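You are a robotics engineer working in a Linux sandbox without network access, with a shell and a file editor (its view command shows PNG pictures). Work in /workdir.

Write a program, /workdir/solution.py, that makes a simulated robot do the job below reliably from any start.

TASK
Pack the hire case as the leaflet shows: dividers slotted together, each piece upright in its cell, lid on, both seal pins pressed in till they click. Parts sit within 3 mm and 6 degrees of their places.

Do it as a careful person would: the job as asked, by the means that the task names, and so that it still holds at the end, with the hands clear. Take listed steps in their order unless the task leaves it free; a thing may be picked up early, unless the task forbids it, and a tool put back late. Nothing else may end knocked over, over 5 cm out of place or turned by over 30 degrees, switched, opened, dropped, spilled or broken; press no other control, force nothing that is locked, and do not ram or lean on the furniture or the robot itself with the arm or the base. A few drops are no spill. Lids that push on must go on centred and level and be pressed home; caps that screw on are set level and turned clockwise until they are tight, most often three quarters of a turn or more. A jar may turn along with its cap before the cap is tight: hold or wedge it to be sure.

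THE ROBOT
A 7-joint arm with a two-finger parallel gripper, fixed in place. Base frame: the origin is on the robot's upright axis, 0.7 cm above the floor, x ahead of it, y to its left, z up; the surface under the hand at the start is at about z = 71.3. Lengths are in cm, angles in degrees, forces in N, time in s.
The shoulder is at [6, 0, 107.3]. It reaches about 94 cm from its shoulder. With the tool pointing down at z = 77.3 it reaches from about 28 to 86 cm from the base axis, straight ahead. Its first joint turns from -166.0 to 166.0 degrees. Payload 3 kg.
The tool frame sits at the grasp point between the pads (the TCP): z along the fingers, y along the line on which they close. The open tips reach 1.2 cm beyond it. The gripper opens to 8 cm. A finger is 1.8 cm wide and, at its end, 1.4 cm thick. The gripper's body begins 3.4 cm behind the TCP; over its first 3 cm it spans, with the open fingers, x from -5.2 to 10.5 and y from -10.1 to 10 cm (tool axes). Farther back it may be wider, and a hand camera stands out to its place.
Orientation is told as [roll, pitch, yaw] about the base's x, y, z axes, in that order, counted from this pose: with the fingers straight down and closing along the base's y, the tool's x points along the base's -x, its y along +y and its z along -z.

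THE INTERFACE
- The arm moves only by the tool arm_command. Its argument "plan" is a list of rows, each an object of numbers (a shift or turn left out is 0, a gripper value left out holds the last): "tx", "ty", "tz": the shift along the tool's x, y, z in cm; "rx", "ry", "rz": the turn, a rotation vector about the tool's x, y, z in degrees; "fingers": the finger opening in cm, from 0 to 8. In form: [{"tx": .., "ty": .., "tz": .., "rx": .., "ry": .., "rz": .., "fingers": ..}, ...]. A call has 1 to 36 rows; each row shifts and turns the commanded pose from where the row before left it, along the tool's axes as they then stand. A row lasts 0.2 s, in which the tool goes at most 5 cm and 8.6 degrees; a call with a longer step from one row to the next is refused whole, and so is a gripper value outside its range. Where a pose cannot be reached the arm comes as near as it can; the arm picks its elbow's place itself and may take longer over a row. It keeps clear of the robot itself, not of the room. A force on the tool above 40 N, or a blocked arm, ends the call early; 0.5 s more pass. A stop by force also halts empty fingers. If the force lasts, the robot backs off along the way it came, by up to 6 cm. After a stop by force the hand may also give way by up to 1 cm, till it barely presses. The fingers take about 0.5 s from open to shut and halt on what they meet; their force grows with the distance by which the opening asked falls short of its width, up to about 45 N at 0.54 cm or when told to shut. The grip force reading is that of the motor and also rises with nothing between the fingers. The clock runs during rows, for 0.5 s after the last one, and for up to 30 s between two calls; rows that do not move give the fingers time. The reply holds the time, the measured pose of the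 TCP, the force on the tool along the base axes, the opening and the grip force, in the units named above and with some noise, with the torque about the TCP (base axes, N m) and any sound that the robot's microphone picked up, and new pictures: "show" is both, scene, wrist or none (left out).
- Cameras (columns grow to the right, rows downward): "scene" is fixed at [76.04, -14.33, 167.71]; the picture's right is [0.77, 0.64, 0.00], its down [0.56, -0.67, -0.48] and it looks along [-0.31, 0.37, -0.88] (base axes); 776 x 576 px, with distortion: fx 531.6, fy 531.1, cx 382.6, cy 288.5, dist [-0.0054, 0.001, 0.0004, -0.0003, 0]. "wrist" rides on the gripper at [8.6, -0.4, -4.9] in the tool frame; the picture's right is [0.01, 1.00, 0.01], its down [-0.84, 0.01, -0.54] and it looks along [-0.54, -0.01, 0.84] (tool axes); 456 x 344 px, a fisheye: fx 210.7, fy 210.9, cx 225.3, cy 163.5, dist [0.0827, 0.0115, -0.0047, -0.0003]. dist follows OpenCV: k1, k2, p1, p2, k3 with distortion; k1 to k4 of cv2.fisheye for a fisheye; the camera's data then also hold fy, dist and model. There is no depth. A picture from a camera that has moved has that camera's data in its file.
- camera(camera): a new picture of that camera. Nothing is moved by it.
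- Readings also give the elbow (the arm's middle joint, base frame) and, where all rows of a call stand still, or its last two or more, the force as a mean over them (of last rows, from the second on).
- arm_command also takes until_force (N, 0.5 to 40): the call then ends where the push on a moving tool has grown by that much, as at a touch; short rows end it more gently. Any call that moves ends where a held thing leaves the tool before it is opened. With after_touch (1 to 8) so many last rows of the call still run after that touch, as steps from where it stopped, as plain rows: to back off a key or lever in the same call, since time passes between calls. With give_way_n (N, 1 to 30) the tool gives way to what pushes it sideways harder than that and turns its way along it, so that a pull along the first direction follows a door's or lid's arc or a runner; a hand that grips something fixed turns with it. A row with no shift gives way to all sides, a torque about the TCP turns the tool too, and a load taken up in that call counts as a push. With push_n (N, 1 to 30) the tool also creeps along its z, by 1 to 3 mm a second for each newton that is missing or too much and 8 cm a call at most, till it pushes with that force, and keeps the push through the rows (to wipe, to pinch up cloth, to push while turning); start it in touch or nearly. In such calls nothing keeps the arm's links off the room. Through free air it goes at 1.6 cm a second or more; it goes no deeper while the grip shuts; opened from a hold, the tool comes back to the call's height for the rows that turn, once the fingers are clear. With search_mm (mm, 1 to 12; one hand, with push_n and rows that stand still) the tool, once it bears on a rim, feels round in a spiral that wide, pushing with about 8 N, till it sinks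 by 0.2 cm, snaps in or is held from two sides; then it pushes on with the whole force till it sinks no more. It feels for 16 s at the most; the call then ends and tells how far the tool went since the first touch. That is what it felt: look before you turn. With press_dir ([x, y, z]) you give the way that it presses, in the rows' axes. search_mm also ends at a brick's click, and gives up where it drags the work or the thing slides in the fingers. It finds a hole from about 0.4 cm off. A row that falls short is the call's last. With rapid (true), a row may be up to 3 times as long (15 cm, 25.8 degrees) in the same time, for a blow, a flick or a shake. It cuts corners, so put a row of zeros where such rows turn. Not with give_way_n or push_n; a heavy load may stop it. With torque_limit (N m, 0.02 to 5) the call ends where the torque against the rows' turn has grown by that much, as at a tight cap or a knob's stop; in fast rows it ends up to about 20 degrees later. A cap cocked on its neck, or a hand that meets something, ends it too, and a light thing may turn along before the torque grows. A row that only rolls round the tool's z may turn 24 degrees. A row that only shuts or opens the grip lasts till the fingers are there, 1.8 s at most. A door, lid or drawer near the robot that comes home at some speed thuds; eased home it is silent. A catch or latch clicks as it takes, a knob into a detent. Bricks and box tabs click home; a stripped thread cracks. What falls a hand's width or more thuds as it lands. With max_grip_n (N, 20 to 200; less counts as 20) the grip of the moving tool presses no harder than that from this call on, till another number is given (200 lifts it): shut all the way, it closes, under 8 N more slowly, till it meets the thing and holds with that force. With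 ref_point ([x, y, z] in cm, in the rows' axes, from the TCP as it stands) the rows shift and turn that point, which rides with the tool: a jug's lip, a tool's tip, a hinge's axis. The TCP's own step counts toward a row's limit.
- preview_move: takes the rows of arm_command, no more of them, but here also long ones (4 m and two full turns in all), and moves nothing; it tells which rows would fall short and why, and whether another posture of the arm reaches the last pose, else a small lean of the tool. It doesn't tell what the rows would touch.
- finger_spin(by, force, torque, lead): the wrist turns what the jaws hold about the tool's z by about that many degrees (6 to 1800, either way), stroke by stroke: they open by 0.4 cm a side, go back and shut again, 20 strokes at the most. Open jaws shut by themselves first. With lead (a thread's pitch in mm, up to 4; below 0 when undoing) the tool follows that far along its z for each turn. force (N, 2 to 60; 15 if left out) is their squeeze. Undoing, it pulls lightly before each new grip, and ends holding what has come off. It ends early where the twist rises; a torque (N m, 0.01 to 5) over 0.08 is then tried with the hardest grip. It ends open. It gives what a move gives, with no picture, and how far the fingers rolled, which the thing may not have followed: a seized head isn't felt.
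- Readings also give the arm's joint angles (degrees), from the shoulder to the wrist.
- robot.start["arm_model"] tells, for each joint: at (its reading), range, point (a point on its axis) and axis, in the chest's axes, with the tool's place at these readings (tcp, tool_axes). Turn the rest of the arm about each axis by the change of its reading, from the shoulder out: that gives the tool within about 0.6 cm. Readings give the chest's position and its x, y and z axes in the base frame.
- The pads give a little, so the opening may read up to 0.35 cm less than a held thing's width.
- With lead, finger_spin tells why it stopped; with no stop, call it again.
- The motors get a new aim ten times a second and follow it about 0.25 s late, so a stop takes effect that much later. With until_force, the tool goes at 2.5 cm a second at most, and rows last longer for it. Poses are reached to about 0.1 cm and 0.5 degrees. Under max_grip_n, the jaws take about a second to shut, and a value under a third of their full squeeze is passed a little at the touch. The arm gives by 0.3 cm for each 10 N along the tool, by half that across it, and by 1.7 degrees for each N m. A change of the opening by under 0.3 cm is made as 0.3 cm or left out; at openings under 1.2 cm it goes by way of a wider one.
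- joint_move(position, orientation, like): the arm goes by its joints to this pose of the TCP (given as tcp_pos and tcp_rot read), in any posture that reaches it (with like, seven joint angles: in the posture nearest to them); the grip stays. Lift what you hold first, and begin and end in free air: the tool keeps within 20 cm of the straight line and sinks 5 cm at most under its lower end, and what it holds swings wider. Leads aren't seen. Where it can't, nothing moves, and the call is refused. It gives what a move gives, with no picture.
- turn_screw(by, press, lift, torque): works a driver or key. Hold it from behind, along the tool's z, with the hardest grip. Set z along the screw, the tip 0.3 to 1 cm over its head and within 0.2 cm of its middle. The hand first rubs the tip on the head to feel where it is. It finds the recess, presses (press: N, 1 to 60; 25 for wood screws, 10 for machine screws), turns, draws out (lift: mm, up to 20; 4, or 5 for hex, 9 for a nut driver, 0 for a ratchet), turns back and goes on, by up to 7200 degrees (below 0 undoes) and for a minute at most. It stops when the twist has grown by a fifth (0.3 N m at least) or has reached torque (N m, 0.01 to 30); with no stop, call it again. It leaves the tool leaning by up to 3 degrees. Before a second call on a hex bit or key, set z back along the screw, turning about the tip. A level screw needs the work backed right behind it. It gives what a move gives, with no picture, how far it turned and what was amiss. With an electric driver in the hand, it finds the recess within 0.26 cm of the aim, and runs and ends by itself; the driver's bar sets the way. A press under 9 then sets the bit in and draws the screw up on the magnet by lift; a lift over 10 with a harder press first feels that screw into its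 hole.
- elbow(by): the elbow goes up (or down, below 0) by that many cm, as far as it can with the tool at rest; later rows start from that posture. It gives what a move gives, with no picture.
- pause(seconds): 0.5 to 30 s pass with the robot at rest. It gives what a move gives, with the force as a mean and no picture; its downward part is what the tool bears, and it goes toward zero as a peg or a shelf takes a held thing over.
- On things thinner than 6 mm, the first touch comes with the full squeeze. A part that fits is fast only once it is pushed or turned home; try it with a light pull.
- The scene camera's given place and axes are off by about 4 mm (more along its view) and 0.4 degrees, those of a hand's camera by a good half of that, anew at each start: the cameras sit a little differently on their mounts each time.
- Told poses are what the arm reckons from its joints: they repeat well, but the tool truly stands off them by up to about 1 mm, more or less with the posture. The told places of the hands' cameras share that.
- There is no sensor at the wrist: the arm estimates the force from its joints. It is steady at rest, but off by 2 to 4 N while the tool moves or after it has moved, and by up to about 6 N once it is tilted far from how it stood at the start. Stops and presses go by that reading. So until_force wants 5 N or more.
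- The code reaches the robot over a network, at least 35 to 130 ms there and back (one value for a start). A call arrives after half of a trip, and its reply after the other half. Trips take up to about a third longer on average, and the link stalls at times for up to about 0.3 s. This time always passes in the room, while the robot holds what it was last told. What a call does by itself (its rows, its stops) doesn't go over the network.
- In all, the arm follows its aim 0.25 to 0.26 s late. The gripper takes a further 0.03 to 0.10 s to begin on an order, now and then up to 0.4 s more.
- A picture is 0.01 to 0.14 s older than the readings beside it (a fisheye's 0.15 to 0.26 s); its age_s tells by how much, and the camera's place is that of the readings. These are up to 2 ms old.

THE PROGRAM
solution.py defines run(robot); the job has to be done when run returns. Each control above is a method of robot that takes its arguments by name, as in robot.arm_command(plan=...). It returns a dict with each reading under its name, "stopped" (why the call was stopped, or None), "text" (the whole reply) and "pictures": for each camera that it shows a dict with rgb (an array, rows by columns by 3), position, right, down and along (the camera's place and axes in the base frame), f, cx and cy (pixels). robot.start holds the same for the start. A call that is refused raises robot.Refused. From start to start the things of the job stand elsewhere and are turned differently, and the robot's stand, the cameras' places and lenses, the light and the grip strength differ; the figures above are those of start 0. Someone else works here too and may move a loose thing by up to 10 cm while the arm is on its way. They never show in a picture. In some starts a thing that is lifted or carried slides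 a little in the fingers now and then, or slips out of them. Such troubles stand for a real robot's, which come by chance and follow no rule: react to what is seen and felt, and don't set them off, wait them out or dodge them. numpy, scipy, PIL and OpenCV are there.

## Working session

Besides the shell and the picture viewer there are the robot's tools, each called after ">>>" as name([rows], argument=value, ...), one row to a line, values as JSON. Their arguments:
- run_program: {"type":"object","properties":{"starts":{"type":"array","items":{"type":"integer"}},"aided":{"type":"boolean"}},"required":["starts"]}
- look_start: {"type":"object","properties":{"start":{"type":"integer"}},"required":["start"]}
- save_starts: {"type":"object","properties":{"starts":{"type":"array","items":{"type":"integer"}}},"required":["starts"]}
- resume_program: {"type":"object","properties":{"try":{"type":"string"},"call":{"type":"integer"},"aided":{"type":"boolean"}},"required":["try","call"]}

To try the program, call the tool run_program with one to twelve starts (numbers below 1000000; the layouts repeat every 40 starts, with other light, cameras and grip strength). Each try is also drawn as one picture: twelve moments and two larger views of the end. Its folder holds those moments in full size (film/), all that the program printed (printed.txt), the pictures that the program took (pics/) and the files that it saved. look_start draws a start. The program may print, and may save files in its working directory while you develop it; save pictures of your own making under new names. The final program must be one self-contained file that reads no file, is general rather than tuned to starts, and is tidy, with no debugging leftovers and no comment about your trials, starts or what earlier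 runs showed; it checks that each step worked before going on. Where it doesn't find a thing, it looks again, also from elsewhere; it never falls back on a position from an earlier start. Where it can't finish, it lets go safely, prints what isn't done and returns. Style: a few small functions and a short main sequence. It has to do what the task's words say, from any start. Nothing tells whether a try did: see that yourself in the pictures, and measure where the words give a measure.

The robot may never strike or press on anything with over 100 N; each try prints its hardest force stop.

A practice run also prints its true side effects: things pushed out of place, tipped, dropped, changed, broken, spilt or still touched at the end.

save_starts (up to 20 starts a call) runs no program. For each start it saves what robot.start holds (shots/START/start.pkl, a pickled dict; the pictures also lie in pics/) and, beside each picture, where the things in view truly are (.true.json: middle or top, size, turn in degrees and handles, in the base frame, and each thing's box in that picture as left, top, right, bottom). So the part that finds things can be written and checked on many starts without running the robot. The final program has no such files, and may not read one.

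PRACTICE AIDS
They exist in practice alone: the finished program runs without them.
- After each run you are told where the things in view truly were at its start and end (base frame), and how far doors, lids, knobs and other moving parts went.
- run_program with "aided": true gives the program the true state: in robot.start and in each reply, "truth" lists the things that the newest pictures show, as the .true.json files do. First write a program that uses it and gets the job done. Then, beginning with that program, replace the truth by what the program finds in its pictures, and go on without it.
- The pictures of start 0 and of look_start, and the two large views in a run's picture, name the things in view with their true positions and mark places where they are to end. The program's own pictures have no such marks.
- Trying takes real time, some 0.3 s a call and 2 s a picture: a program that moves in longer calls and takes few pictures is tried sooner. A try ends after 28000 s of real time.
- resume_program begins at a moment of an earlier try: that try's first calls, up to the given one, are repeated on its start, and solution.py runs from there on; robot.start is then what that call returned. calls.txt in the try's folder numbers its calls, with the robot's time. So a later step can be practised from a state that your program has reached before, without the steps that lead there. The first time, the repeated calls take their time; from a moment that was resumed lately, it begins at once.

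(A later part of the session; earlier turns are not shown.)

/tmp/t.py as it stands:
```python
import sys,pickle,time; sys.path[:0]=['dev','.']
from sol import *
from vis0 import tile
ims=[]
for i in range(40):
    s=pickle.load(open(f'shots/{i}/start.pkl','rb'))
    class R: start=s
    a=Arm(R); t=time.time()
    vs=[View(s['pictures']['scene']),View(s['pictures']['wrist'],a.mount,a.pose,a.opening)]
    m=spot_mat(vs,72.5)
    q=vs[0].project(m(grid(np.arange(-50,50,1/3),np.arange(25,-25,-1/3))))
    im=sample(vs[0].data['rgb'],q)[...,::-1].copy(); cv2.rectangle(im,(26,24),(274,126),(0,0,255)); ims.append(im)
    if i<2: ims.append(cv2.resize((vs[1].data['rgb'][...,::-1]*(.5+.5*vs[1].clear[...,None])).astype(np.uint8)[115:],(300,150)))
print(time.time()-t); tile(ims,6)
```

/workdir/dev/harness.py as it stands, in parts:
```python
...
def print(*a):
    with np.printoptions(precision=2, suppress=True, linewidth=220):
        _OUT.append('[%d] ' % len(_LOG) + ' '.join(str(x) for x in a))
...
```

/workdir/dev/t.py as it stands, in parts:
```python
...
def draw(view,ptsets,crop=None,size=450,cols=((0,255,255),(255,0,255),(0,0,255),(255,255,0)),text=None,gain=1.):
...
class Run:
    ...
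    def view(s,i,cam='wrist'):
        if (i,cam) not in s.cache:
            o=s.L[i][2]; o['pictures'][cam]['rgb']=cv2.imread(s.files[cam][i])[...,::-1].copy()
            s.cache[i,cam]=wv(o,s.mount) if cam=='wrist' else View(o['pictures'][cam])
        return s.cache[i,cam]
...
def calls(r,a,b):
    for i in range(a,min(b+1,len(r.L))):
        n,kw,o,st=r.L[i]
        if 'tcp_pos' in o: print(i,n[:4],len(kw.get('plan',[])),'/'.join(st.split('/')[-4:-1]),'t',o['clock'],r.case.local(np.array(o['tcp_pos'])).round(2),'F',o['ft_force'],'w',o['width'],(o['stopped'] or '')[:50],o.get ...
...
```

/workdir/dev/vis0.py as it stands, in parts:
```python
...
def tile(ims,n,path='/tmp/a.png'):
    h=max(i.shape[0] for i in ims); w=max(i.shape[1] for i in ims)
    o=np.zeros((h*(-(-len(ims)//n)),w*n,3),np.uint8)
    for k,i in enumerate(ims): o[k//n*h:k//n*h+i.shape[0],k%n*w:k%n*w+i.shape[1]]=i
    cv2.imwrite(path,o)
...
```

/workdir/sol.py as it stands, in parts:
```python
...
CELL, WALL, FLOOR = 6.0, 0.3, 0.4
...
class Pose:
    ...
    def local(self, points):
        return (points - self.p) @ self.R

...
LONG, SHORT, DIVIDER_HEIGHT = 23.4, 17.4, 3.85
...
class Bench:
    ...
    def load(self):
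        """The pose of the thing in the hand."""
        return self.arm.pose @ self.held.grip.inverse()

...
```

```bash
cd /workdir && cat src/f_case.py; sed -n 370,382p src/a_base.py; cat dev/t.py dev/harness.py dev/inj.py dev/mk.sh; head -50 runs/018_start18/out.txt
```

```text
# ---------------------------------------------------------------- step 1: the case

def locate_mat(bench):
    """Finds the mat in the scene camera's picture or, failing that, in views from the hand."""
    arm = bench.arm
    scene = View(arm.robot.camera(camera="scene")["pictures"]["scene"])
    views = [scene]
    for azimuth in (60, 20, -20, -60):
        bench.mat = spot_mat(views, ROUGH_WORK_HEIGHT)
        if bench.mat:
            return scene
        high = from_polar([azimuth, 50, ROUGH_WORK_HEIGHT + 40, 0, 0, 0])
        arm.follow(arm.route(high, high.p[2]) + [high] * 2, show="wrist")
        views.append(arm.view())
    raise Trouble("the mat isn't to be seen")


def study_case(bench):
    """Measures the case from all sides, which also tells how the hand's camera sits, and feels its floor."""
    arm, model, mount_doubt = bench.arm, case_model(1), (0.2, 0.2, 0.3, 0.3, 0.3, 0.3)
    scene = locate_mat(bench)
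    views = [bench.look_at(bench.mat.p, 40, slant=12)]
    bench.mat = spot_mat([scene, *views], ROUGH_WORK_HEIGHT) or bench.mat
    case = refine(views, spot_case(views, bench.mat), model, (1, 1, 1, 0, 0, 3), (6, 4, 2)).pose
    behind = [bench.look_at(bench.mat([12 * side, 26, 8]), 40, 25 * side, 40) for side in (1, -1)]
    bench.leaflet = find_leaflet([scene, *views, *behind], bench.mat)
    for distance, yaw, slant in ((27, -90, 5), (24, 0, 20), (27, 90, 5), (24, 170, 20)):
        views.append(bench.look_at(case([0, 0, 4]), distance, yaw, slant))
    fit = refine(views, case, model, (1, 1, 2, 0, 0, 3, 0.04, *mount_doubt), (8, 5, 3, 2))
    print("case", fit.pose.p, fit.growth, fit.support, arm.mount, "leaflet", fit.pose.local(bench.leaflet.p))  #D
    if fit.support < 0.5:
        arm.mount[:] = 0
        raise Trouble("the case isn't to be seen")
    views += [bench.look_at(fit.pose([13 * side, 0, 4]), 15, -90 * side) for side in (-1, 1)]
    bench.go(Pose(fit.pose([0, 0, 8]), hand(outward(fit.pose.p))), fingers=0)
    if arm.sink(5.5, step=0.5) or not arm.sink(2.5):
        raise Trouble("the case's floor isn't where it seemed to be")
    case = fit.pose.shifted((arm.pose.p[2] - TIP - FLOOR - fit.pose.p[2]) * Z)
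    print("floor", case.p - fit.pose.p, arm.reply["ft_force"])  #D
    arm.shift(7 * Z, 1.5)
    final = refine(views, case, case_model(fit.growth), (0.3, 0.3, 0, 0, 0, 1, 0.01, *mount_doubt), (3, 2, 2))
    bench.case, bench.scale = final.pose, fit.growth * final.growth
    bench.mat = fit_mat(views[:5], bench.mat.shifted((case.p[2] - bench.mat.p[2]) * Z), bench.scale)
    bench.leaflet = find_leaflet([scene, views[0], *behind], bench.mat)
    print("case", bench.case.p, bench.scale, final.support, arm.mount, "mat", bench.case.local(bench.mat.p), "leaflet", bench.case.local(bench.leaflet.p))  #D
    _pk.dump((bench.case.p, bench.case.R, bench.scale, arm.mount), open("cal.pkl", "wb"))  #D
        return straight(self.aim, up, 2.5) + sweep(up, over) + straight(over, pose, 2.0)

    def can_follow(self, poses):
        knots = poses[::-(len(poses) // 36 + 1)][::-1]
        return "would fall short" not in self.robot.preview_move(plan=rows_through([self.aim] + knots))

    def vantages(self, target, distance, yaw, slant):
        """Poses whose camera looks down on the target, those nearest to the yaw and slant first."""
        for extra, aside, ahead in product((0, 8, -8, 16, -16, 24, 32, 40), (0, 30, -30), (28, 38, 18)):
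            facing = outward(target) + yaw + aside
            ray = turn(facing * Z) @ turn(-(slant + extra) * Y) @ -Z
            axes = hand(facing, ahead - slant - extra)
            yield Pose(target - distance * ray - axes @ self.eye, axes)
import sys; sys.path.insert(0,'/workdir'); sys.path.insert(0,'/workdir/dev')
import pickle, glob, time, json
from sol import *
import sol
from vis0 import tile
np.set_printoptions(precision=3,suppress=True,linewidth=200)
def tool_of(o): return Pose(np.array(o['tcp_pos'],float),Rotation.from_euler('xyz',o['tcp_rot'],degrees=True).as_matrix()@DOWN)
def wv(o,mount): return View(o['pictures']['wrist'],mount,tool_of(o),o['width'])
def draw(view,ptsets,crop=None,size=450,cols=((0,255,255),(255,0,255),(0,0,255),(255,255,0)),text=None,gain=1.):
    im=np.clip(view.data['rgb'][...,::-1]*float(gain),0,255).astype(np.uint8); qs=[view.project(np.reshape(p,(-1,3))) for p in ptsets]
    if crop is None: k=size/im.shape[1]; o=np.zeros(2); sh=(size,int(im.shape[0]*k))
    else:
        q=view.project(np.reshape(crop,(-1,3))) if crop is not True else np.vstack(qs)
        q=np.clip(q,0,[im.shape[1],im.shape[0]])
        lo,hi=q.min(0)-8,q.max(0)+8; w=(hi-lo).max(); o=(lo+hi)/2-w/2; k=size/w; sh=(size,size)
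    out=cv2.warpAffine(im,np.array([[k,0,-k*o[0]],[0,k,-k*o[1]]]),sh,flags=cv2.INTER_CUBIC if k>=1 else cv2.INTER_LINEAR)
    for i,q in enumerate(qs):
        for x,y in (q-o)*k:
            if -9<x<3000 and -9<y<3000: cv2.circle(out,(int(round(x)),int(round(y))),1 if k>1.4 else 0,cols[i%len(cols)],-1)
    if text is not None: cv2.putText(out,str(text),(4,18),0,.6,(0,255,255),2)
    return out
def ray(view,px):
    r=least_squares(lambda d:view.project(view.camera(np.r_[d,1.]))-px,[0,0.]).x
    return view.camera.p,unit(view.camera.R@np.r_[r,1.])
def hit(view,px,z):
    c,d=ray(view,np.array(px,float)); return c+d*(z-c[2])/d[2]
def start0():
    L=pickle.load(open('/workdir/runs/004_start0/log.pkl','rb'))[1:]+pickle.load(open('/workdir/runs/005_start0/log.pkl','rb'))[1:15]
    m=np.array([-0.069,-0.048,-0.259,-0.032,0.177,-0.19])
    h0,h1=np.array([34.16,42.076,71.92]),np.array([54.065,22.,71.92])
    return [wv(o,m) for o in L],Pose((h0+h1)/2,turn(heading(h1-h0)*Z))
def fitdims(vs,pose,d,fn,free=(0,1,2,5),spans=(5,3,2,2,2)):
    """fn(d)-> list of ('sil'|'line', points, contrast, n)"""
    d=np.array(d,float); free=list(free)
    for span in spans:
        M=[]
        for v in vs:
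            for k,(kind,S,con,n) in enumerate(fn(d)):
                idx=np.arange(len(S))
                if kind=='sil': idx=cv2.convexHull(np.float32(v.project(pose(S))),None,True,False)[:,0]; idx=np.r_[idx,idx[0]]
                Wt=np.eye(len(S))[idx]
                way=np.r_[0,np.cumsum(norm(np.diff(S[idx],axis=0)))]; at=(np.arange(n)[:,None]+[.5,.52])*way[-1]/n
                W=np.stack([np.interp(at,way,c) for c in Wt.T],-1); E=W@S
                ok=v.shows(v.project(pose(E[:,0])))
                q,nn,st=find_edges(v,pose(E),con,span); ok&=st>.04
                M.append((v,k,W[ok,0],q[ok],nn[ok]))
        def ap(x):
            st=np.zeros(6); st[free]=x[:len(free)]; return pose.nudged(st),d+x[len(free):]
        def res(x):
            P,dd=ap(x); S=fn(dd)
            return np.concatenate([((v.project(P(W@S[k][1]))-q)*n).sum(1) for v,k,W,q,n in M]+[x*.3])
        r=least_squares(res,np.zeros(len(free)+len(d)),loss='cauchy',f_scale=.2*span); pose,d=ap(r.x)
    return pose,d,np.median(abs(r.fun)),[[pose(W@fn(d)[k][1]) for v2,k,W,q,n in M if v2 is v] for v in vs]
import os
class Run:
        s.path=path=glob.glob('/workdir/runs/'+path)[0]; s.L=pickle.load(open(path+'/log.pkl','rb')); s.mount=np.zeros(6); s.k=int(path.split('start')[-1].split('_')[0])
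        s.files={}
        for cam in ('wrist','scene'):
            fs=sorted(glob.glob(path+'/pics/*_%s.png'%cam),key=lambda f:int(f.split('/')[-1].split('_')[0]))
            idx=[i for i,l in enumerate(s.L) if cam in l[2]['pictures']]
            s.files[cam]=dict(zip(idx,fs[len(fs)-len(idx):]))
        s.idx=list(s.files['wrist']); s.cache={}
        s.truth=s.L[0][2].get('truth')
        if os.path.exists(path+'/cal.pkl'):
            p,R,s.scale,m=pickle.load(open(path+'/cal.pkl','rb')); s.case=Pose(p,R); s.mount[:]=m
    def view(s,i,cam='wrist'):
        if (i,cam) not in s.cache:
            o=s.L[i][2]; o['pictures'][cam]['rgb']=cv2.imread(s.files[cam][i])[...,::-1].copy()
            s.cache[i,cam]=wv(o,s.mount) if cam=='wrist' else View(o['pictures'][cam])
        return s.cache[i,cam]
    @property
    def V(s): return [s.view(i) for i in s.idx]
    def things(s):
        T=[]
        for l in s.L:
            for t in l[2].get('truth') or []:
                if not any(u['name']==t['name'] and norm(np.subtract(u['centre'],t['centre']))<1 for u in T): T.append(t)
        return T
def ortho(views,frame,ur,vr,z,ppc=8):
    P=frame(grid(np.arange(*ur,1/ppc),np.arange(vr[1],vr[0],-1/ppc),z)); best=np.zeros(P.shape[:2]); out=np.zeros(P.shape,np.uint8)
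    for v in views:
        q=v.project(P); w=v.shows(q)*(unit(v.camera.p-P)[...,2]); m=w>best; best[m]=w[m]; out[m]=sample(v.data['rgb'],q)[m][:,::-1]
    return out
def moves(r,th=.25):
    """prints changes of true things over the calls"""
    last={}
    for i,l in enumerate(r.L):
        o=l[2]
        if o.get('heard'): print(i,'heard',o['heard'],l[3][-40:])
        if o.get('stopped') and 'as much as' not in o['stopped']: print(i,'STOP',o['stopped'],l[3][-60:])
def calls(r,a,b):
    for i in range(a,min(b+1,len(r.L))):
        n,kw,o,st=r.L[i]
        if 'tcp_pos' in o: print(i,n[:4],len(kw.get('plan',[])),'/'.join(st.split('/')[-4:-1]),'t',o['clock'],r.case.local(np.array(o['tcp_pos'])).round(2),'F',o['ft_force'],'w',o['width'],(o['stopped'] or '')[:50],o.get('heard') or '','P' if o['pictures'] else '')
def fk(r,angles):
    m=r.L[0][2]['arm_model']; ch=np.array(r.L[0][2]['chest position']); T=Pose(np.zeros(3)); pts=[];axs=[]
    for p,a,at,q in zip(m['point'],m['axis'],m['at'],angles):
        p=np.array(p); R=turn(np.array(a)*(q-at)); pts.append(T(p)+ch); axs.append(T.R@a); T=T@Pose(p-R@p,R)
    return np.array(pts+[T(m['tcp'])+ch]),np.array(axs)
def mark(r,word):
    import re
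    m=re.search(r'\[(\d+)\] '+word,open(r.path+'/out.txt').read()); return int(m.group(1)) if m else None
def runs(g): return [Run(p[len('/workdir/runs/'):]) for p in sorted(glob.glob('/workdir/runs/'+g),key=lambda p:(p.split('/')[-1][:3],int(p.split('start')[-1].split('_')[0])))]


# ---- dev harness
import pickle as _pk, traceback as _tb, sys as _sys, time as _time, builtins as _b
_LOG = []; _OUT = []
def print(*a):
    with np.printoptions(precision=2, suppress=True, linewidth=220):
        _OUT.append('[%d] ' % len(_LOG) + ' '.join(str(x) for x in a))
def _slim(o):
    o = dict(o); o['pictures'] = {k: {a: b for a, b in p.items() if a != 'rgb'} for k, p in (o.get('pictures') or {}).items()}
    return o
class _Spy:
    def __init__(s, r):
        s._r = r; s.start = r.start; s.Refused = r.Refused; _LOG.append(('start', {}, _slim(r.start), ''))
    def __getattr__(s, name):
        def call(**kw):
            o = getattr(s._r, name)(**kw)
            st = [f.name for f in _tb.extract_stack()]; st = st[st.index('run') + 2:-1]
            _LOG.append((name, kw, _slim(o), '/'.join(st)))
            return o
        return call
_run = run
def run(robot):
    t0 = _time.process_time()
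    try:
        _run(_Spy(robot))
    except Exception:
        _OUT.append(_tb.format_exc()); _b.print(_OUT[-1][-500:])
    finally:
        _OUT.append('cpu %.0f calls %d pics %d' % (_time.process_time() - t0, len(_LOG), sum(len(l[2]['pictures']) for l in _LOG)))
        _pk.dump(_LOG, open('log.pkl', 'wb')); open('out.txt', 'w').write('\n'.join(_OUT) + '\n'); _b.print(_OUT[-1])

# ---- dev: drop injection for dividers
_pinch = pinch_divider; _n = [0]
def pinch_divider(bench, grasp):
    _pinch(bench, grasp); arm = bench.arm
    if _n[0] == 0:
        bench.rng = np.random.default_rng(int(abs(arm.robot.start["tcp_pos"][0]) * 1000) + SEED); bench.k = int(bench.rng.integers(5))
    rng = bench.rng; _n[0] += 1
    if _n[0] == bench.k + 1:
        h = rng.uniform(2, 8)
        arm.follow(straight(arm.aim, arm.aim.shifted((h - 3) * Z).nudged([0, rng.normal() * .2, 0, rng.normal() * 2, rng.normal() * 2, rng.normal() * 1]), 1))
        arm.grip(3); bench.held = None; print("DROP", bench.k, h)
        raise Trouble("dropped")
SEED = 0
def run(robot):
    bench = Bench(robot); study_case(bench)
    try:
        for i, place in enumerate(DIVIDER_PLACES):
            persist(bench, bring_divider, divider_is_in, *place, tries=4)
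            if i >= bench.k: print("RECOVERED"); break
    except Trouble as t: print("Stopped", t)
    withdraw(bench)
#!/bin/bash
# mk.sh [extra files] : builds sol.py and solution.py
cd /workdir; cat src/*.py > sol.py; cat sol.py "$@" > solution.py; python3 -m py_compile solution.py
[9] case [54.52 -4.03 72.35] 0.9818817687087965 0.8779979144942649 [0.24 0.03 0.46 0.04 0.06 0.  ] leaflet [-1.71 16.84 -0.95]
[15] floor [ 0.    0.   -0.16] [-3.2, -1.5, 2.0]
[16] case [54.5  -4.03 72.19] 0.97579745215386 0.8712186689714779 [ 0.26 -0.06  0.77 -0.01  0.04  0.15] mat [-2.67 -4.29  0.  ] leaflet [-1.69 17.03 -0.6 ]
[20]    line 17.4 [ 1.14 15.98  0.6 ] 5 0.44 0.57
[20]    line 17.4 [ 1.98 14.17  0.67] 5 0.46 0.82
[20]    line 17.4 [ 1.99 12.22  0.66] 5 0.43 0.63
[20] store [-27.98   2.54  -0.08] [(23.4, -29.7, -9.0, 0.0), (23.4, -29.7, -11.5, 0.0), (17.4, -28.8, -14.2, 0.0), (17.4, -29.7, -16.6, 0.0), (17.4, -29.7, -19.1, 0.0)] 5
[23] divider 23.4 grasp [1.67 0.   3.16] 0.75 relook [0.03 0.02 0.  ] 0.94
[38]   down [ 0.01  0.04 -0.03] [-0.1  -0.    0.02] 0.28
[42]   seen [-0.09 -0.02  0.  ] [-0.   -0.18 -0.03] 0.96
[46]    line 17.4 [ 1.98 12.24  0.68] 5 0.42 0.4
[46] store [-28.01   2.52  -0.09] [(23.4, -29.7, -9.0, 0.0), (17.4, -28.9, -14.2, 0.0), (17.4, -29.7, -16.6, 0.0), (17.4, -29.7, -19.1, 0.0)] 4
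[49] divider 23.4 grasp [-1.67  0.    3.16] 1.0 relook [0.01 0.04 0.  ] 0.94
[64]   down [ 0.04  0.02 -0.01] [-0.1 -0.   0.1] 0.28
[68]   seen [-0.07 -0.03  0.04] [ 0.01 -0.2  -0.13] 0.97
[72] store [-28.02   2.59  -0.1 ] [(17.4, -28.9, -14.1, 0.0), (17.4, -29.8, -19.1, 0.0), (17.4, -29.8, -16.5, 0.0)] 3
[75] divider 17.4 grasp [-6.24  0.    3.16] 1.6 relook [-0.02 -0.02  0.  ] 1.0
[90]   down [-0.02  0.05  2.  ] [-0.2  -0.    0.03] 0.28
[99]   down [-0.02 -0.01  1.96] [-0.    0.3   0.14] 0.28
[99] TROUBLE the divider doesn't go in
[103]   down [-0.04  0.1   0.19] [-0.21  0.08  0.18] 0.28
[108]   seen [-0.29 -0.02  0.48] [ 0.   -1.44 -0.02] 0.09
[112]   stray score 0.45
[115]   fallen 17.4 [-27.94  -2.69   3.77] 1 0.93
[115] store [-28.02   2.56  -0.07] [(17.4, -28.8, -14.2, 0.0), (17.4, -29.7, -16.6, 0.0), (17.4, -27.9, -2.7, 3.8)] 2
[118] divider 17.4 grasp [-6.24  0.    3.16] 1.0 relook [0.01 0.   0.  ] 1.0
[126] DROP 3 5.963535636732793
[126] TROUBLE dropped
[129]   seen [ 0.22 -0.    2.08] [  0.   -10.97  -0.  ] 0.11
[129] Stopped dropped
cpu 14 calls 131 pics 51
```

```bash
cd /workdir; cat > /tmp/a.py <<'E'
exec(open('/workdir/dev/t.py').read())
r=Run('018_start18'); calls(r,76,103)
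E
python3 /tmp/a.py
```

```text
76 arm_ 8 lower/feel/follow t 189.5 [-35.99 -19.07   5.16] F [-0.5, -0.8, 2.2] w 1.6   
77 arm_ 7 lower/feel/follow t 191.5 [-35.97 -19.19   3.1 ] F [-1.0, -1.6, 2.4] w 1.6   
78 arm_ 7 take/close_on/grip t 193.7 [-35.95 -19.18   3.08] F [-0.3, -2.1, 2.0] w 0.28   
80 arm_ 7 pinch_divider/shift/follow t 195.7 [-35.96 -19.19   6.12] F [-3.0, -0.6, 1.6] w 0.28   
81 arm_ 19 insert_divider/look_from/follow t 200.1 [ 0.04 -0.05 16.99] F [-1.8, -1.8, 0.6] w 0.28   P
82 arm_ 5 insert_divider/go/follow t 201.7 [ 0.05  6.38 12.14] F [0.4, 0.0, -0.5] w 0.28   
83 arm_ 3 lower/feel/follow t 202.9 [-0.03  6.35 11.12] F [-1.7, -1.7, -0.6] w 0.28   
84 arm_ 7 lower/feel/follow t 204.9 [0.07 6.41 9.18] F [-1.9, -1.5, -1.1] w 0.28   
85 arm_ 6 insert_divider/feel/follow t 206.7 [0.07 6.41 7.9 ] F [-0.9, -0.5, 0.4] w 0.28   
86 arm_ 3 insert_divider/feel/follow t 207.8 [0.04 6.06 7.49] F [-1.9, -1.3, 0.9] w 0.28   
87 arm_ 3 insert_divider/feel/follow t 209.0 [0.06 6.14 6.89] F [-1.8, -1.4, 1.7] w 0.28   
88 arm_ 2 insert_divider/feel/follow t 210.0 [0.09 6.31 6.45] F [-1.2, -1.5, 3.0] w 0.28   
89 arm_ 23 sink/feel/follow t 212.1 [0.08 6.31 5.47] F [-2.1, -1.8, 1.6] w 0.28 stopped in row 7: the force on the tool changed by  
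90 arm_ 9 insert_divider/look_from/follow t 214.4 [ 0.03  0.15 17.01] F [-1.8, -2.3, 2.1] w 0.28   P
91 arm_ 5 insert_divider/go/follow t 216.0 [ 0.08  6.44 12.21] F [-0.7, -1.1, 1.3] w 0.28   
92 arm_ 3 lower/feel/follow t 217.2 [ 0.11  6.45 11.18] F [-1.6, -1.8, 0.3] w 0.28   
93 arm_ 7 lower/feel/follow t 219.2 [-0.01  6.35  9.18] F [-1.2, -1.3, -0.5] w 0.28   
94 arm_ 6 insert_divider/feel/follow t 221.0 [0.06 6.46 7.93] F [-0.1, -3.0, 1.6] w 0.28   
95 arm_ 3 insert_divider/feel/follow t 222.2 [-0.01  6.04  7.57] F [0.3, -2.1, 1.3] w 0.28   
96 arm_ 3 insert_divider/feel/follow t 223.3 [0.   6.17 6.88] F [-0.7, -0.8, 1.6] w 0.28   
97 arm_ 2 insert_divider/feel/follow t 224.3 [0.03 6.34 6.51] F [-2.2, -2.5, 0.4] w 0.28   
98 arm_ 23 sink/feel/follow t 226.3 [0.03 6.29 5.46] F [-1.6, -1.1, 0.6] w 0.28 stopped in row 7: the force on the tool changed by  
99 arm_ 18 let_go/go/follow t 230.5 [-34.32  -2.65  12.  ] F [-2.3, -1.9, 0.2] w 0.28   
100 arm_ 5 lower/feel/follow t 232.1 [-34.32  -2.66   9.74] F [-1.0, 0.0, -0.5] w 0.28   
101 arm_ 7 lower/feel/follow t 234.1 [-34.32  -2.77   7.72] F [-0.6, -2.1, 1.2] w 0.28   
102 arm_ 14 sink/feel/follow t 236.7 [-34.3   -2.75   6.76] F [-1.1, -2.4, 1.3] w 0.28 stopped in row 10: the force on the tool changed b  
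103 arm_ 4 let_go/release/grip t 238.3 [-34.25  -2.8    6.74] F [-1.0, -1.9, 1.0] w 1.68   
```

```bash
cd /workdir && cat > /tmp/a.py <<'E'
exec(open('/workdir/dev/t.py').read())
r=Run('018_start18'); print(r.idx)
ims=[]
for i in [66,67,81,90,106,107]:
    j=min(r.idx,key=lambda k:abs(k-i)); v=r.view(j); s=r.scale
    P=r.case(s*np.array([[x,y,FLOOR+DIVIDER_HEIGHT] for x in (-6,0,6) for y in (3,-3)]))
    ims.append(draw(v,[P],crop=r.case(s*np.array([[x,y,4] for x in (-8,8) for y in (5,-5)])),size=600,text=j))
tile(ims,3)
E
python3 /tmp/a.py; grep -h "down" runs/016_start*/out.txt | awk '{print}' | head -0; for f in runs/01[5678]_start*/out.txt; do grep -H -B3 "doesn't go in" $f | head -8; done
```

```text
[0, 2, 3, 4, 5, 6, 7, 8, 9, 11, 16, 17, 18, 19, 21, 22, 29, 40, 41, 42, 43, 44, 45, 47, 48, 55, 66, 67, 68, 69, 70, 71, 73, 74, 81, 90, 106, 107, 108, 109, 110, 111, 112, 113, 114, 116, 117, 127, 128]
runs/016_start3/out.txt-[135] divider 17.4 grasp [0.   0.   3.38] 1.6 relook [0.04 0.03 0.  ] 0.6
runs/016_start3/out.txt-[149]   down [-0.02 -0.01  1.92] [-0.2  -0.2  -0.16] 0.3
runs/016_start3/out.txt-[158]   down [-0.02 -0.04  1.94] [ 0.    0.1  -0.32] 0.3
runs/016_start3/out.txt:[158] TROUBLE the divider doesn't go in
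runs/016_start8/out.txt-[57]   caught [-0.02  0.02  3.48]
runs/016_start8/out.txt-[58]   down [0.06 0.05 3.13] [0.1  0.9  0.06] 0.28
runs/016_start8/out.txt-[67]   down [0.18 0.01 2.63] [-0.2  -0.5   0.02] 0.28
runs/016_start8/out.txt:[67] TROUBLE the divider doesn't go in
runs/018_start18/out.txt-[75] divider 17.4 grasp [-6.24  0.    3.16] 1.6 relook [-0.02 -0.02  0.  ] 1.0
runs/018_start18/out.txt-[90]   down [-0.02  0.05  2.  ] [-0.2  -0.    0.03] 0.28
runs/018_start18/out.txt-[99]   down [-0.02 -0.01  1.96] [-0.    0.3   0.14] 0.28
runs/018_start18/out.txt:[99] TROUBLE the divider doesn't go in
```

View /tmp/a.png

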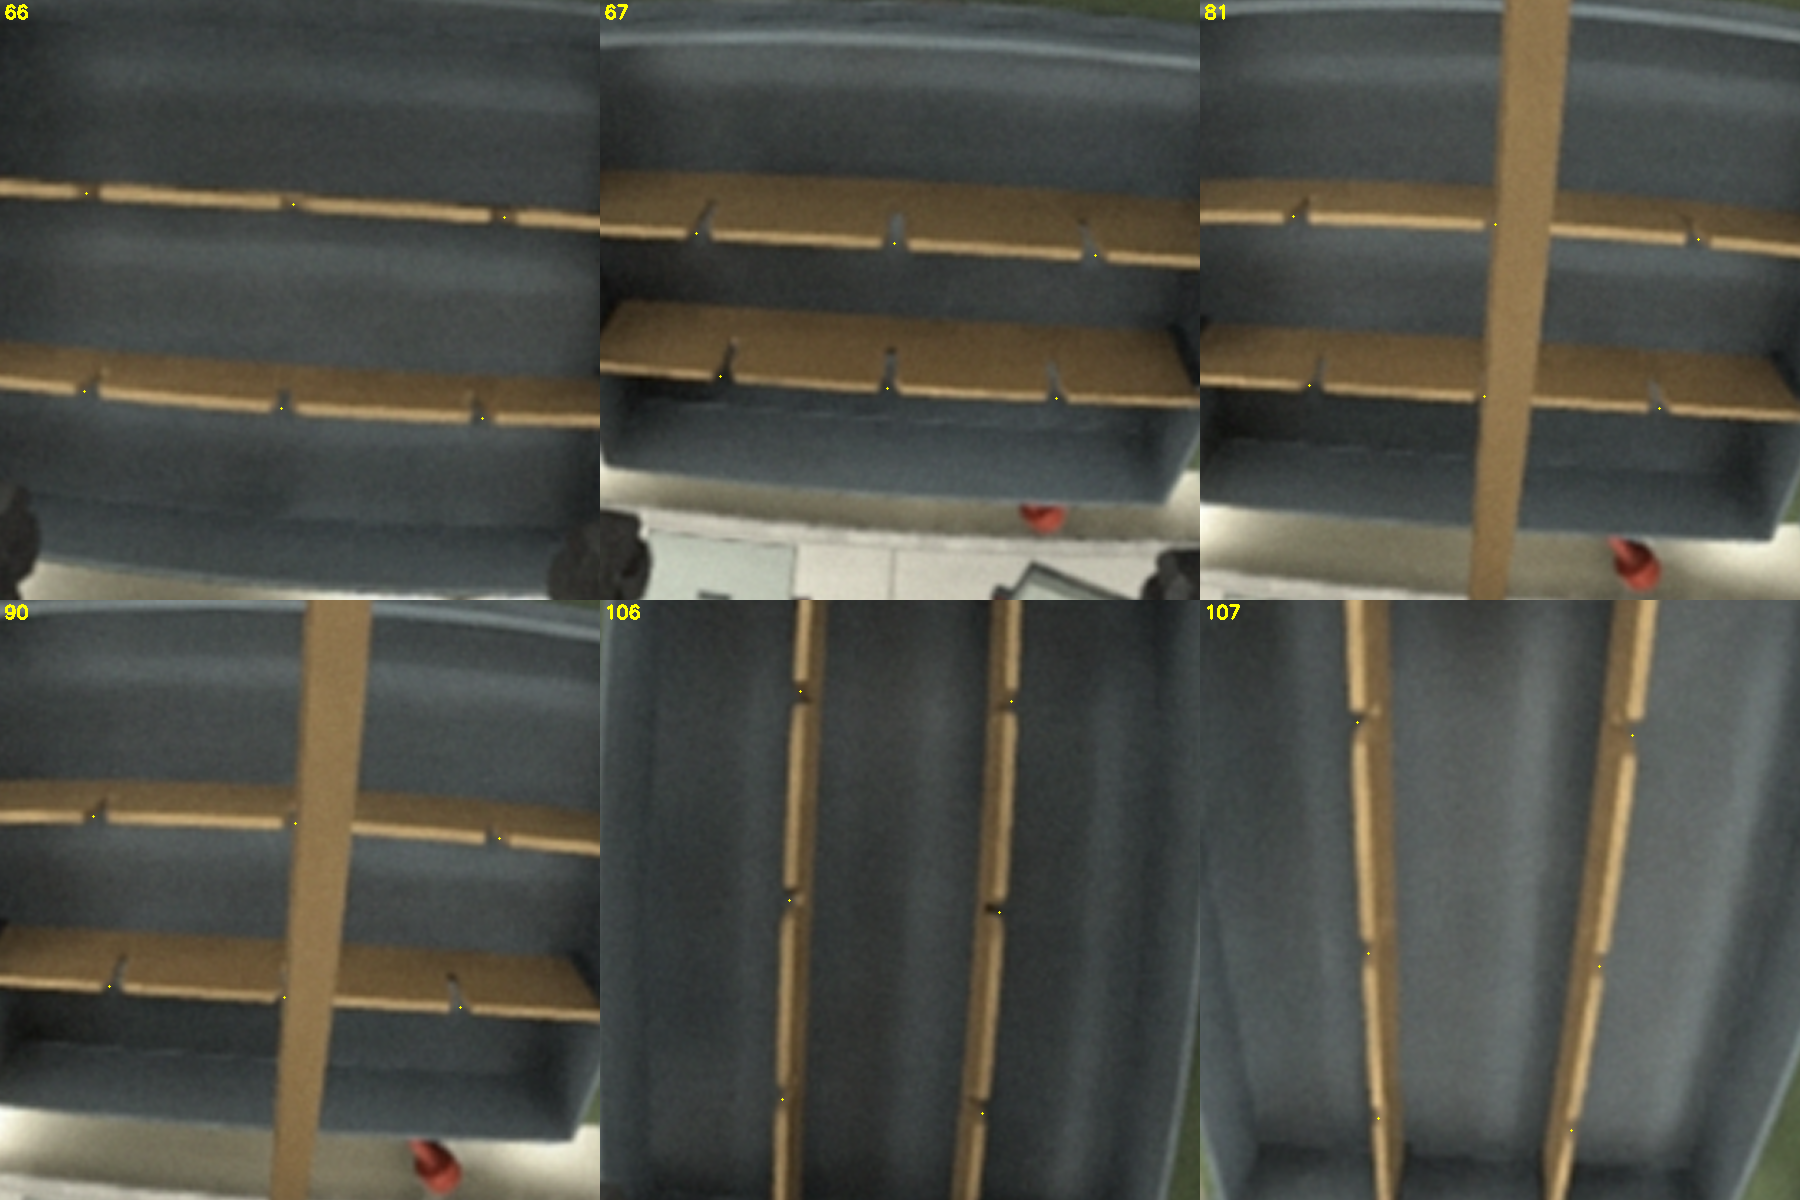

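```bash
cd /workdir && grep -h -A3 "] divider 17.4" runs/018_start*/out.txt | grep -v "^--" | cut -c1-120; ls runs/018_start18; cat > /tmp/a.py <<'E'
exec(open('/workdir/dev/t.py').read())
r=Run('018_start18')
T=json.load(open(glob.glob('/workdir/shots/18/pics/*scene*.true.json')[0]))
T=T if isinstance(T,list) else T.get('things',T)
for t in T:
    if 'divider' in t['name'] or 'case' in t['name']: print(t['name'],r.case.local(np.array(t.get('centre',t.get('middle')))),t['size'])
print(r.scale)
ims=[]
for i in [73,74,81,90,112,113]:
    v=r.view(i); ims.append(draw(v,[np.zeros((1,3))],size=600,text=i))
tile(ims,3)
E
python3 /tmp/a.py
```

```text
[75] divider 17.4 grasp [0.   0.   3.33] 1.0 relook [-0.04 -0.04  0.  ] 1.0
[90]   down [ 0.06 -0.01 -0.03] [-0.    0.1   0.06] 0.3
[94]   seen [-0.01  0.02 -0.03] [-0.    0.07  0.28] 1.0
[98] store [-29.25   2.71  -0.23] [(17.4, -31.1, -14.6, 0.0), (17.4, -31.1, -17.3, 0.0)] 2
[101] divider 17.4 grasp [0.   0.   3.33] 1.0 relook [ 0.01 -0.04  0.  ] 1.0
[109] DROP 3 3.50129273353003
[109] TROUBLE dropped
[112]   seen [-0.27 -0.    0.55] [ 0.   -0.93  0.  ] 0.07
[75] divider 17.4 grasp [-6.24  0.    3.16] 1.6 relook [-0.02 -0.02  0.  ] 1.0
[90]   down [-0.02  0.05  2.  ] [-0.2  -0.    0.03] 0.28
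[99]   down [-0.02 -0.01  1.96] [-0.    0.3   0.14] 0.28
[99] TROUBLE the divider doesn't go in
[118] divider 17.4 grasp [-6.24  0.    3.16] 1.0 relook [0.01 0.   0.  ] 1.0
[126] DROP 3 5.963535636732793
[126] TROUBLE dropped
[129]   seen [ 0.22 -0.    2.08] [  0.   -10.97  -0.  ] 0.11
cal.pkl
calls.txt
film
film.png
log.pkl
out.txt
pics
printed.txt
solution.py
long divider [-29.738 -11.429   1.91 ] [22.9, 0.3, 3.8]
long divider [-29.773  -8.927   1.91 ] [22.9, 0.3, 3.8]
short divider [-29.74  -19.132   1.91 ] [17.1, 0.3, 3.8]
short divider [-29.772 -16.53    1.91 ] [17.1, 0.3, 3.8]
short divider [-28.809 -14.154   1.91 ] [17.1, 0.3, 3.8]
0.97579745215386
```

View /tmp/a.png

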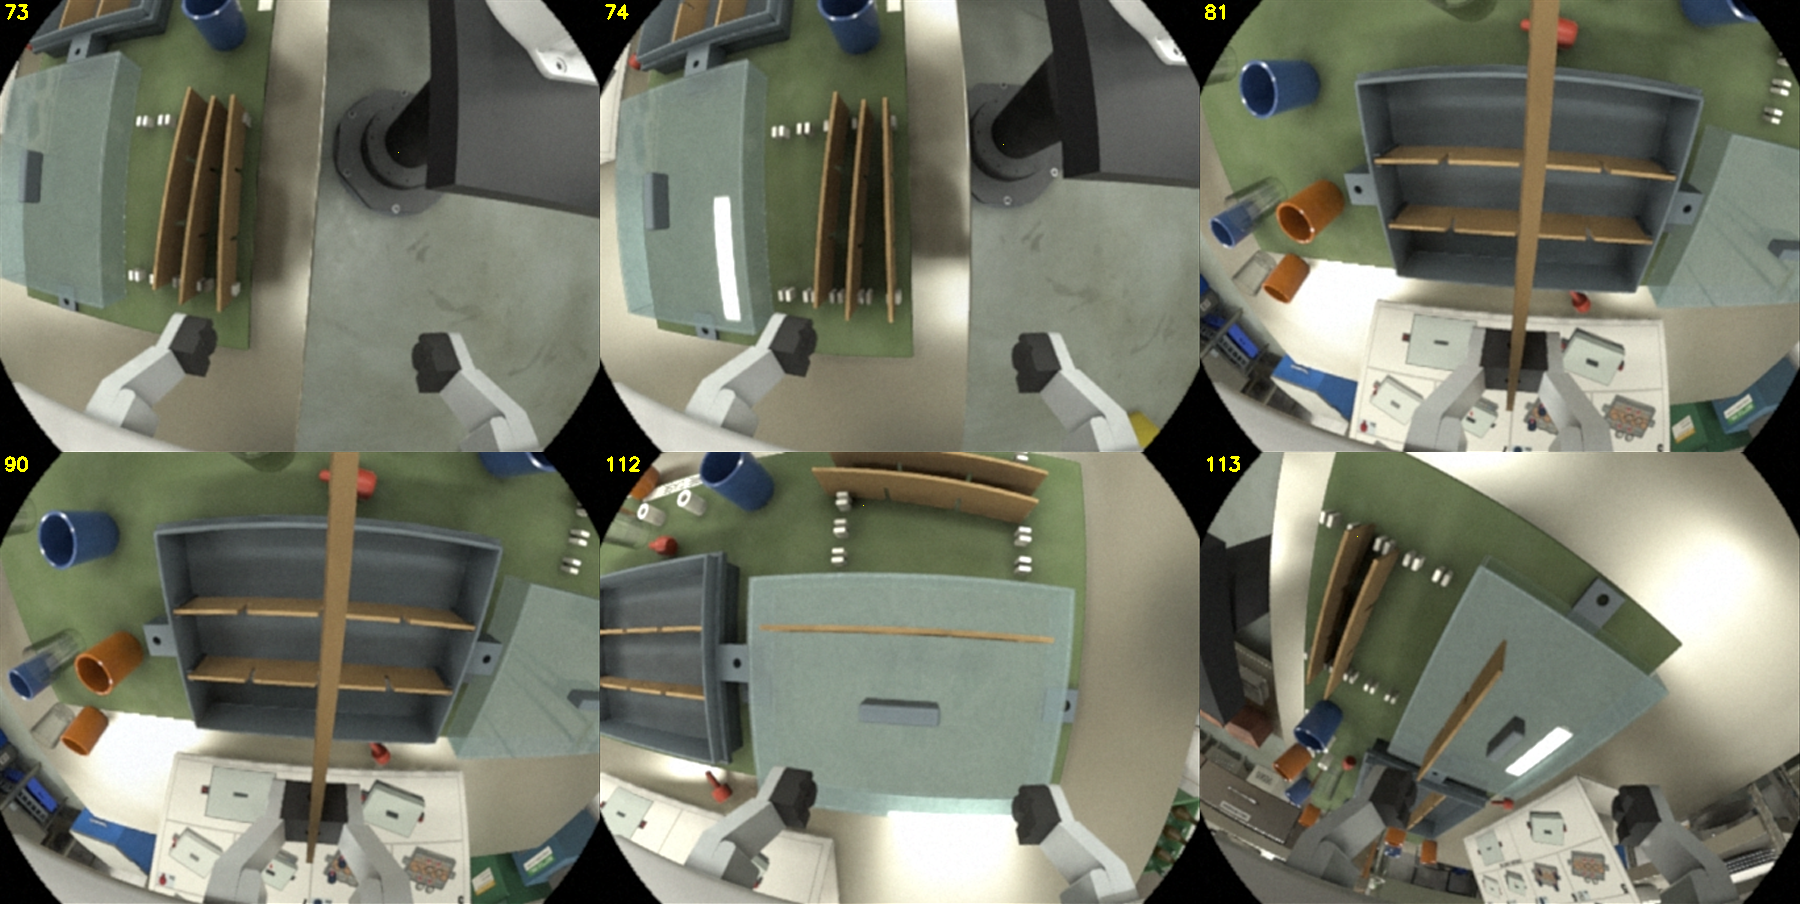

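```bash
cd /workdir && cat dev/sub.py dev/ts2.py
```

```text
def sub(p,a,b,n=1):
    p='/workdir/src/'+p if '/' not in p else p
    s=open(p).read(); assert a in s,(p,a); open(p,'w').write(s.replace(a,b,n))
def cut(p,a,b,new):
    """replaces from a up to (not including) b; b None = the end"""
    p='/workdir/src/'+p; s=open(p).read(); i=s.index(a); j=len(s) if b is None else s.index(b,i+1); open(p,'w').write(s[:i]+new+s[j:])
exec(open('/workdir/dev/t.py').read())
sol.print=lambda *a:print('   ',*a)
def across(a,b): return abs(a.local(b.p)[1])
ims=[]
for r in runs('017*')+runs('016_start3')+runs('016_start8')+runs('016_start37'):
    s=r.scale; area=r.case.nudged([-30*s,-14*s,0,0,0,0])
    sv=[j for j in r.idx if 'survey_store' in r.L[j][3]]
    if '017' in r.path:
        i=mark(r,'DROP')
        if not i: continue
        js=[j for j in r.idx if j>=i][:7]; V=[r.view(j) for j in js]; S=[V[1],V[3],V[4]]; C=[V[0]]+S+V[5:]
    else:
        i=sv[4]; C=[r.view(j) for j in sv[4:8]]; S=C[1:]
    print(r.path[-11:])
    mem=list(find_dividers([r.view(j) for j in sv[1:4]],area,s))
    for l in r.L[:i]:
        if 'close_on' in l[3] and mem: mem.remove(min(mem,key=lambda d:abs(d.pose.local(np.array(l[2]['tcp_pos']))[1])))
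    kept=[d for d in mem if board_share(S,d,s)>.88]
    fresh=list(find_dividers(S,area,s))
    spot=spot_fallen(S,area,fresh+kept,s)
    if spot:
        known=kept+[d for d in fresh if across(spot,d.pose)>2.5 and all(across(k.pose,d.pose)>.8 for k in kept)]
        f=fit_fallen(C,spot,known,s)
        print('    fit',f.length,r.case.local(f.pose.p).round(1),'lean',round(lean(f.pose)),'pitch %.1f'%np.degrees(f.pose.R[2,0]),'sup %.2f'%board_share(C,f,s))
```

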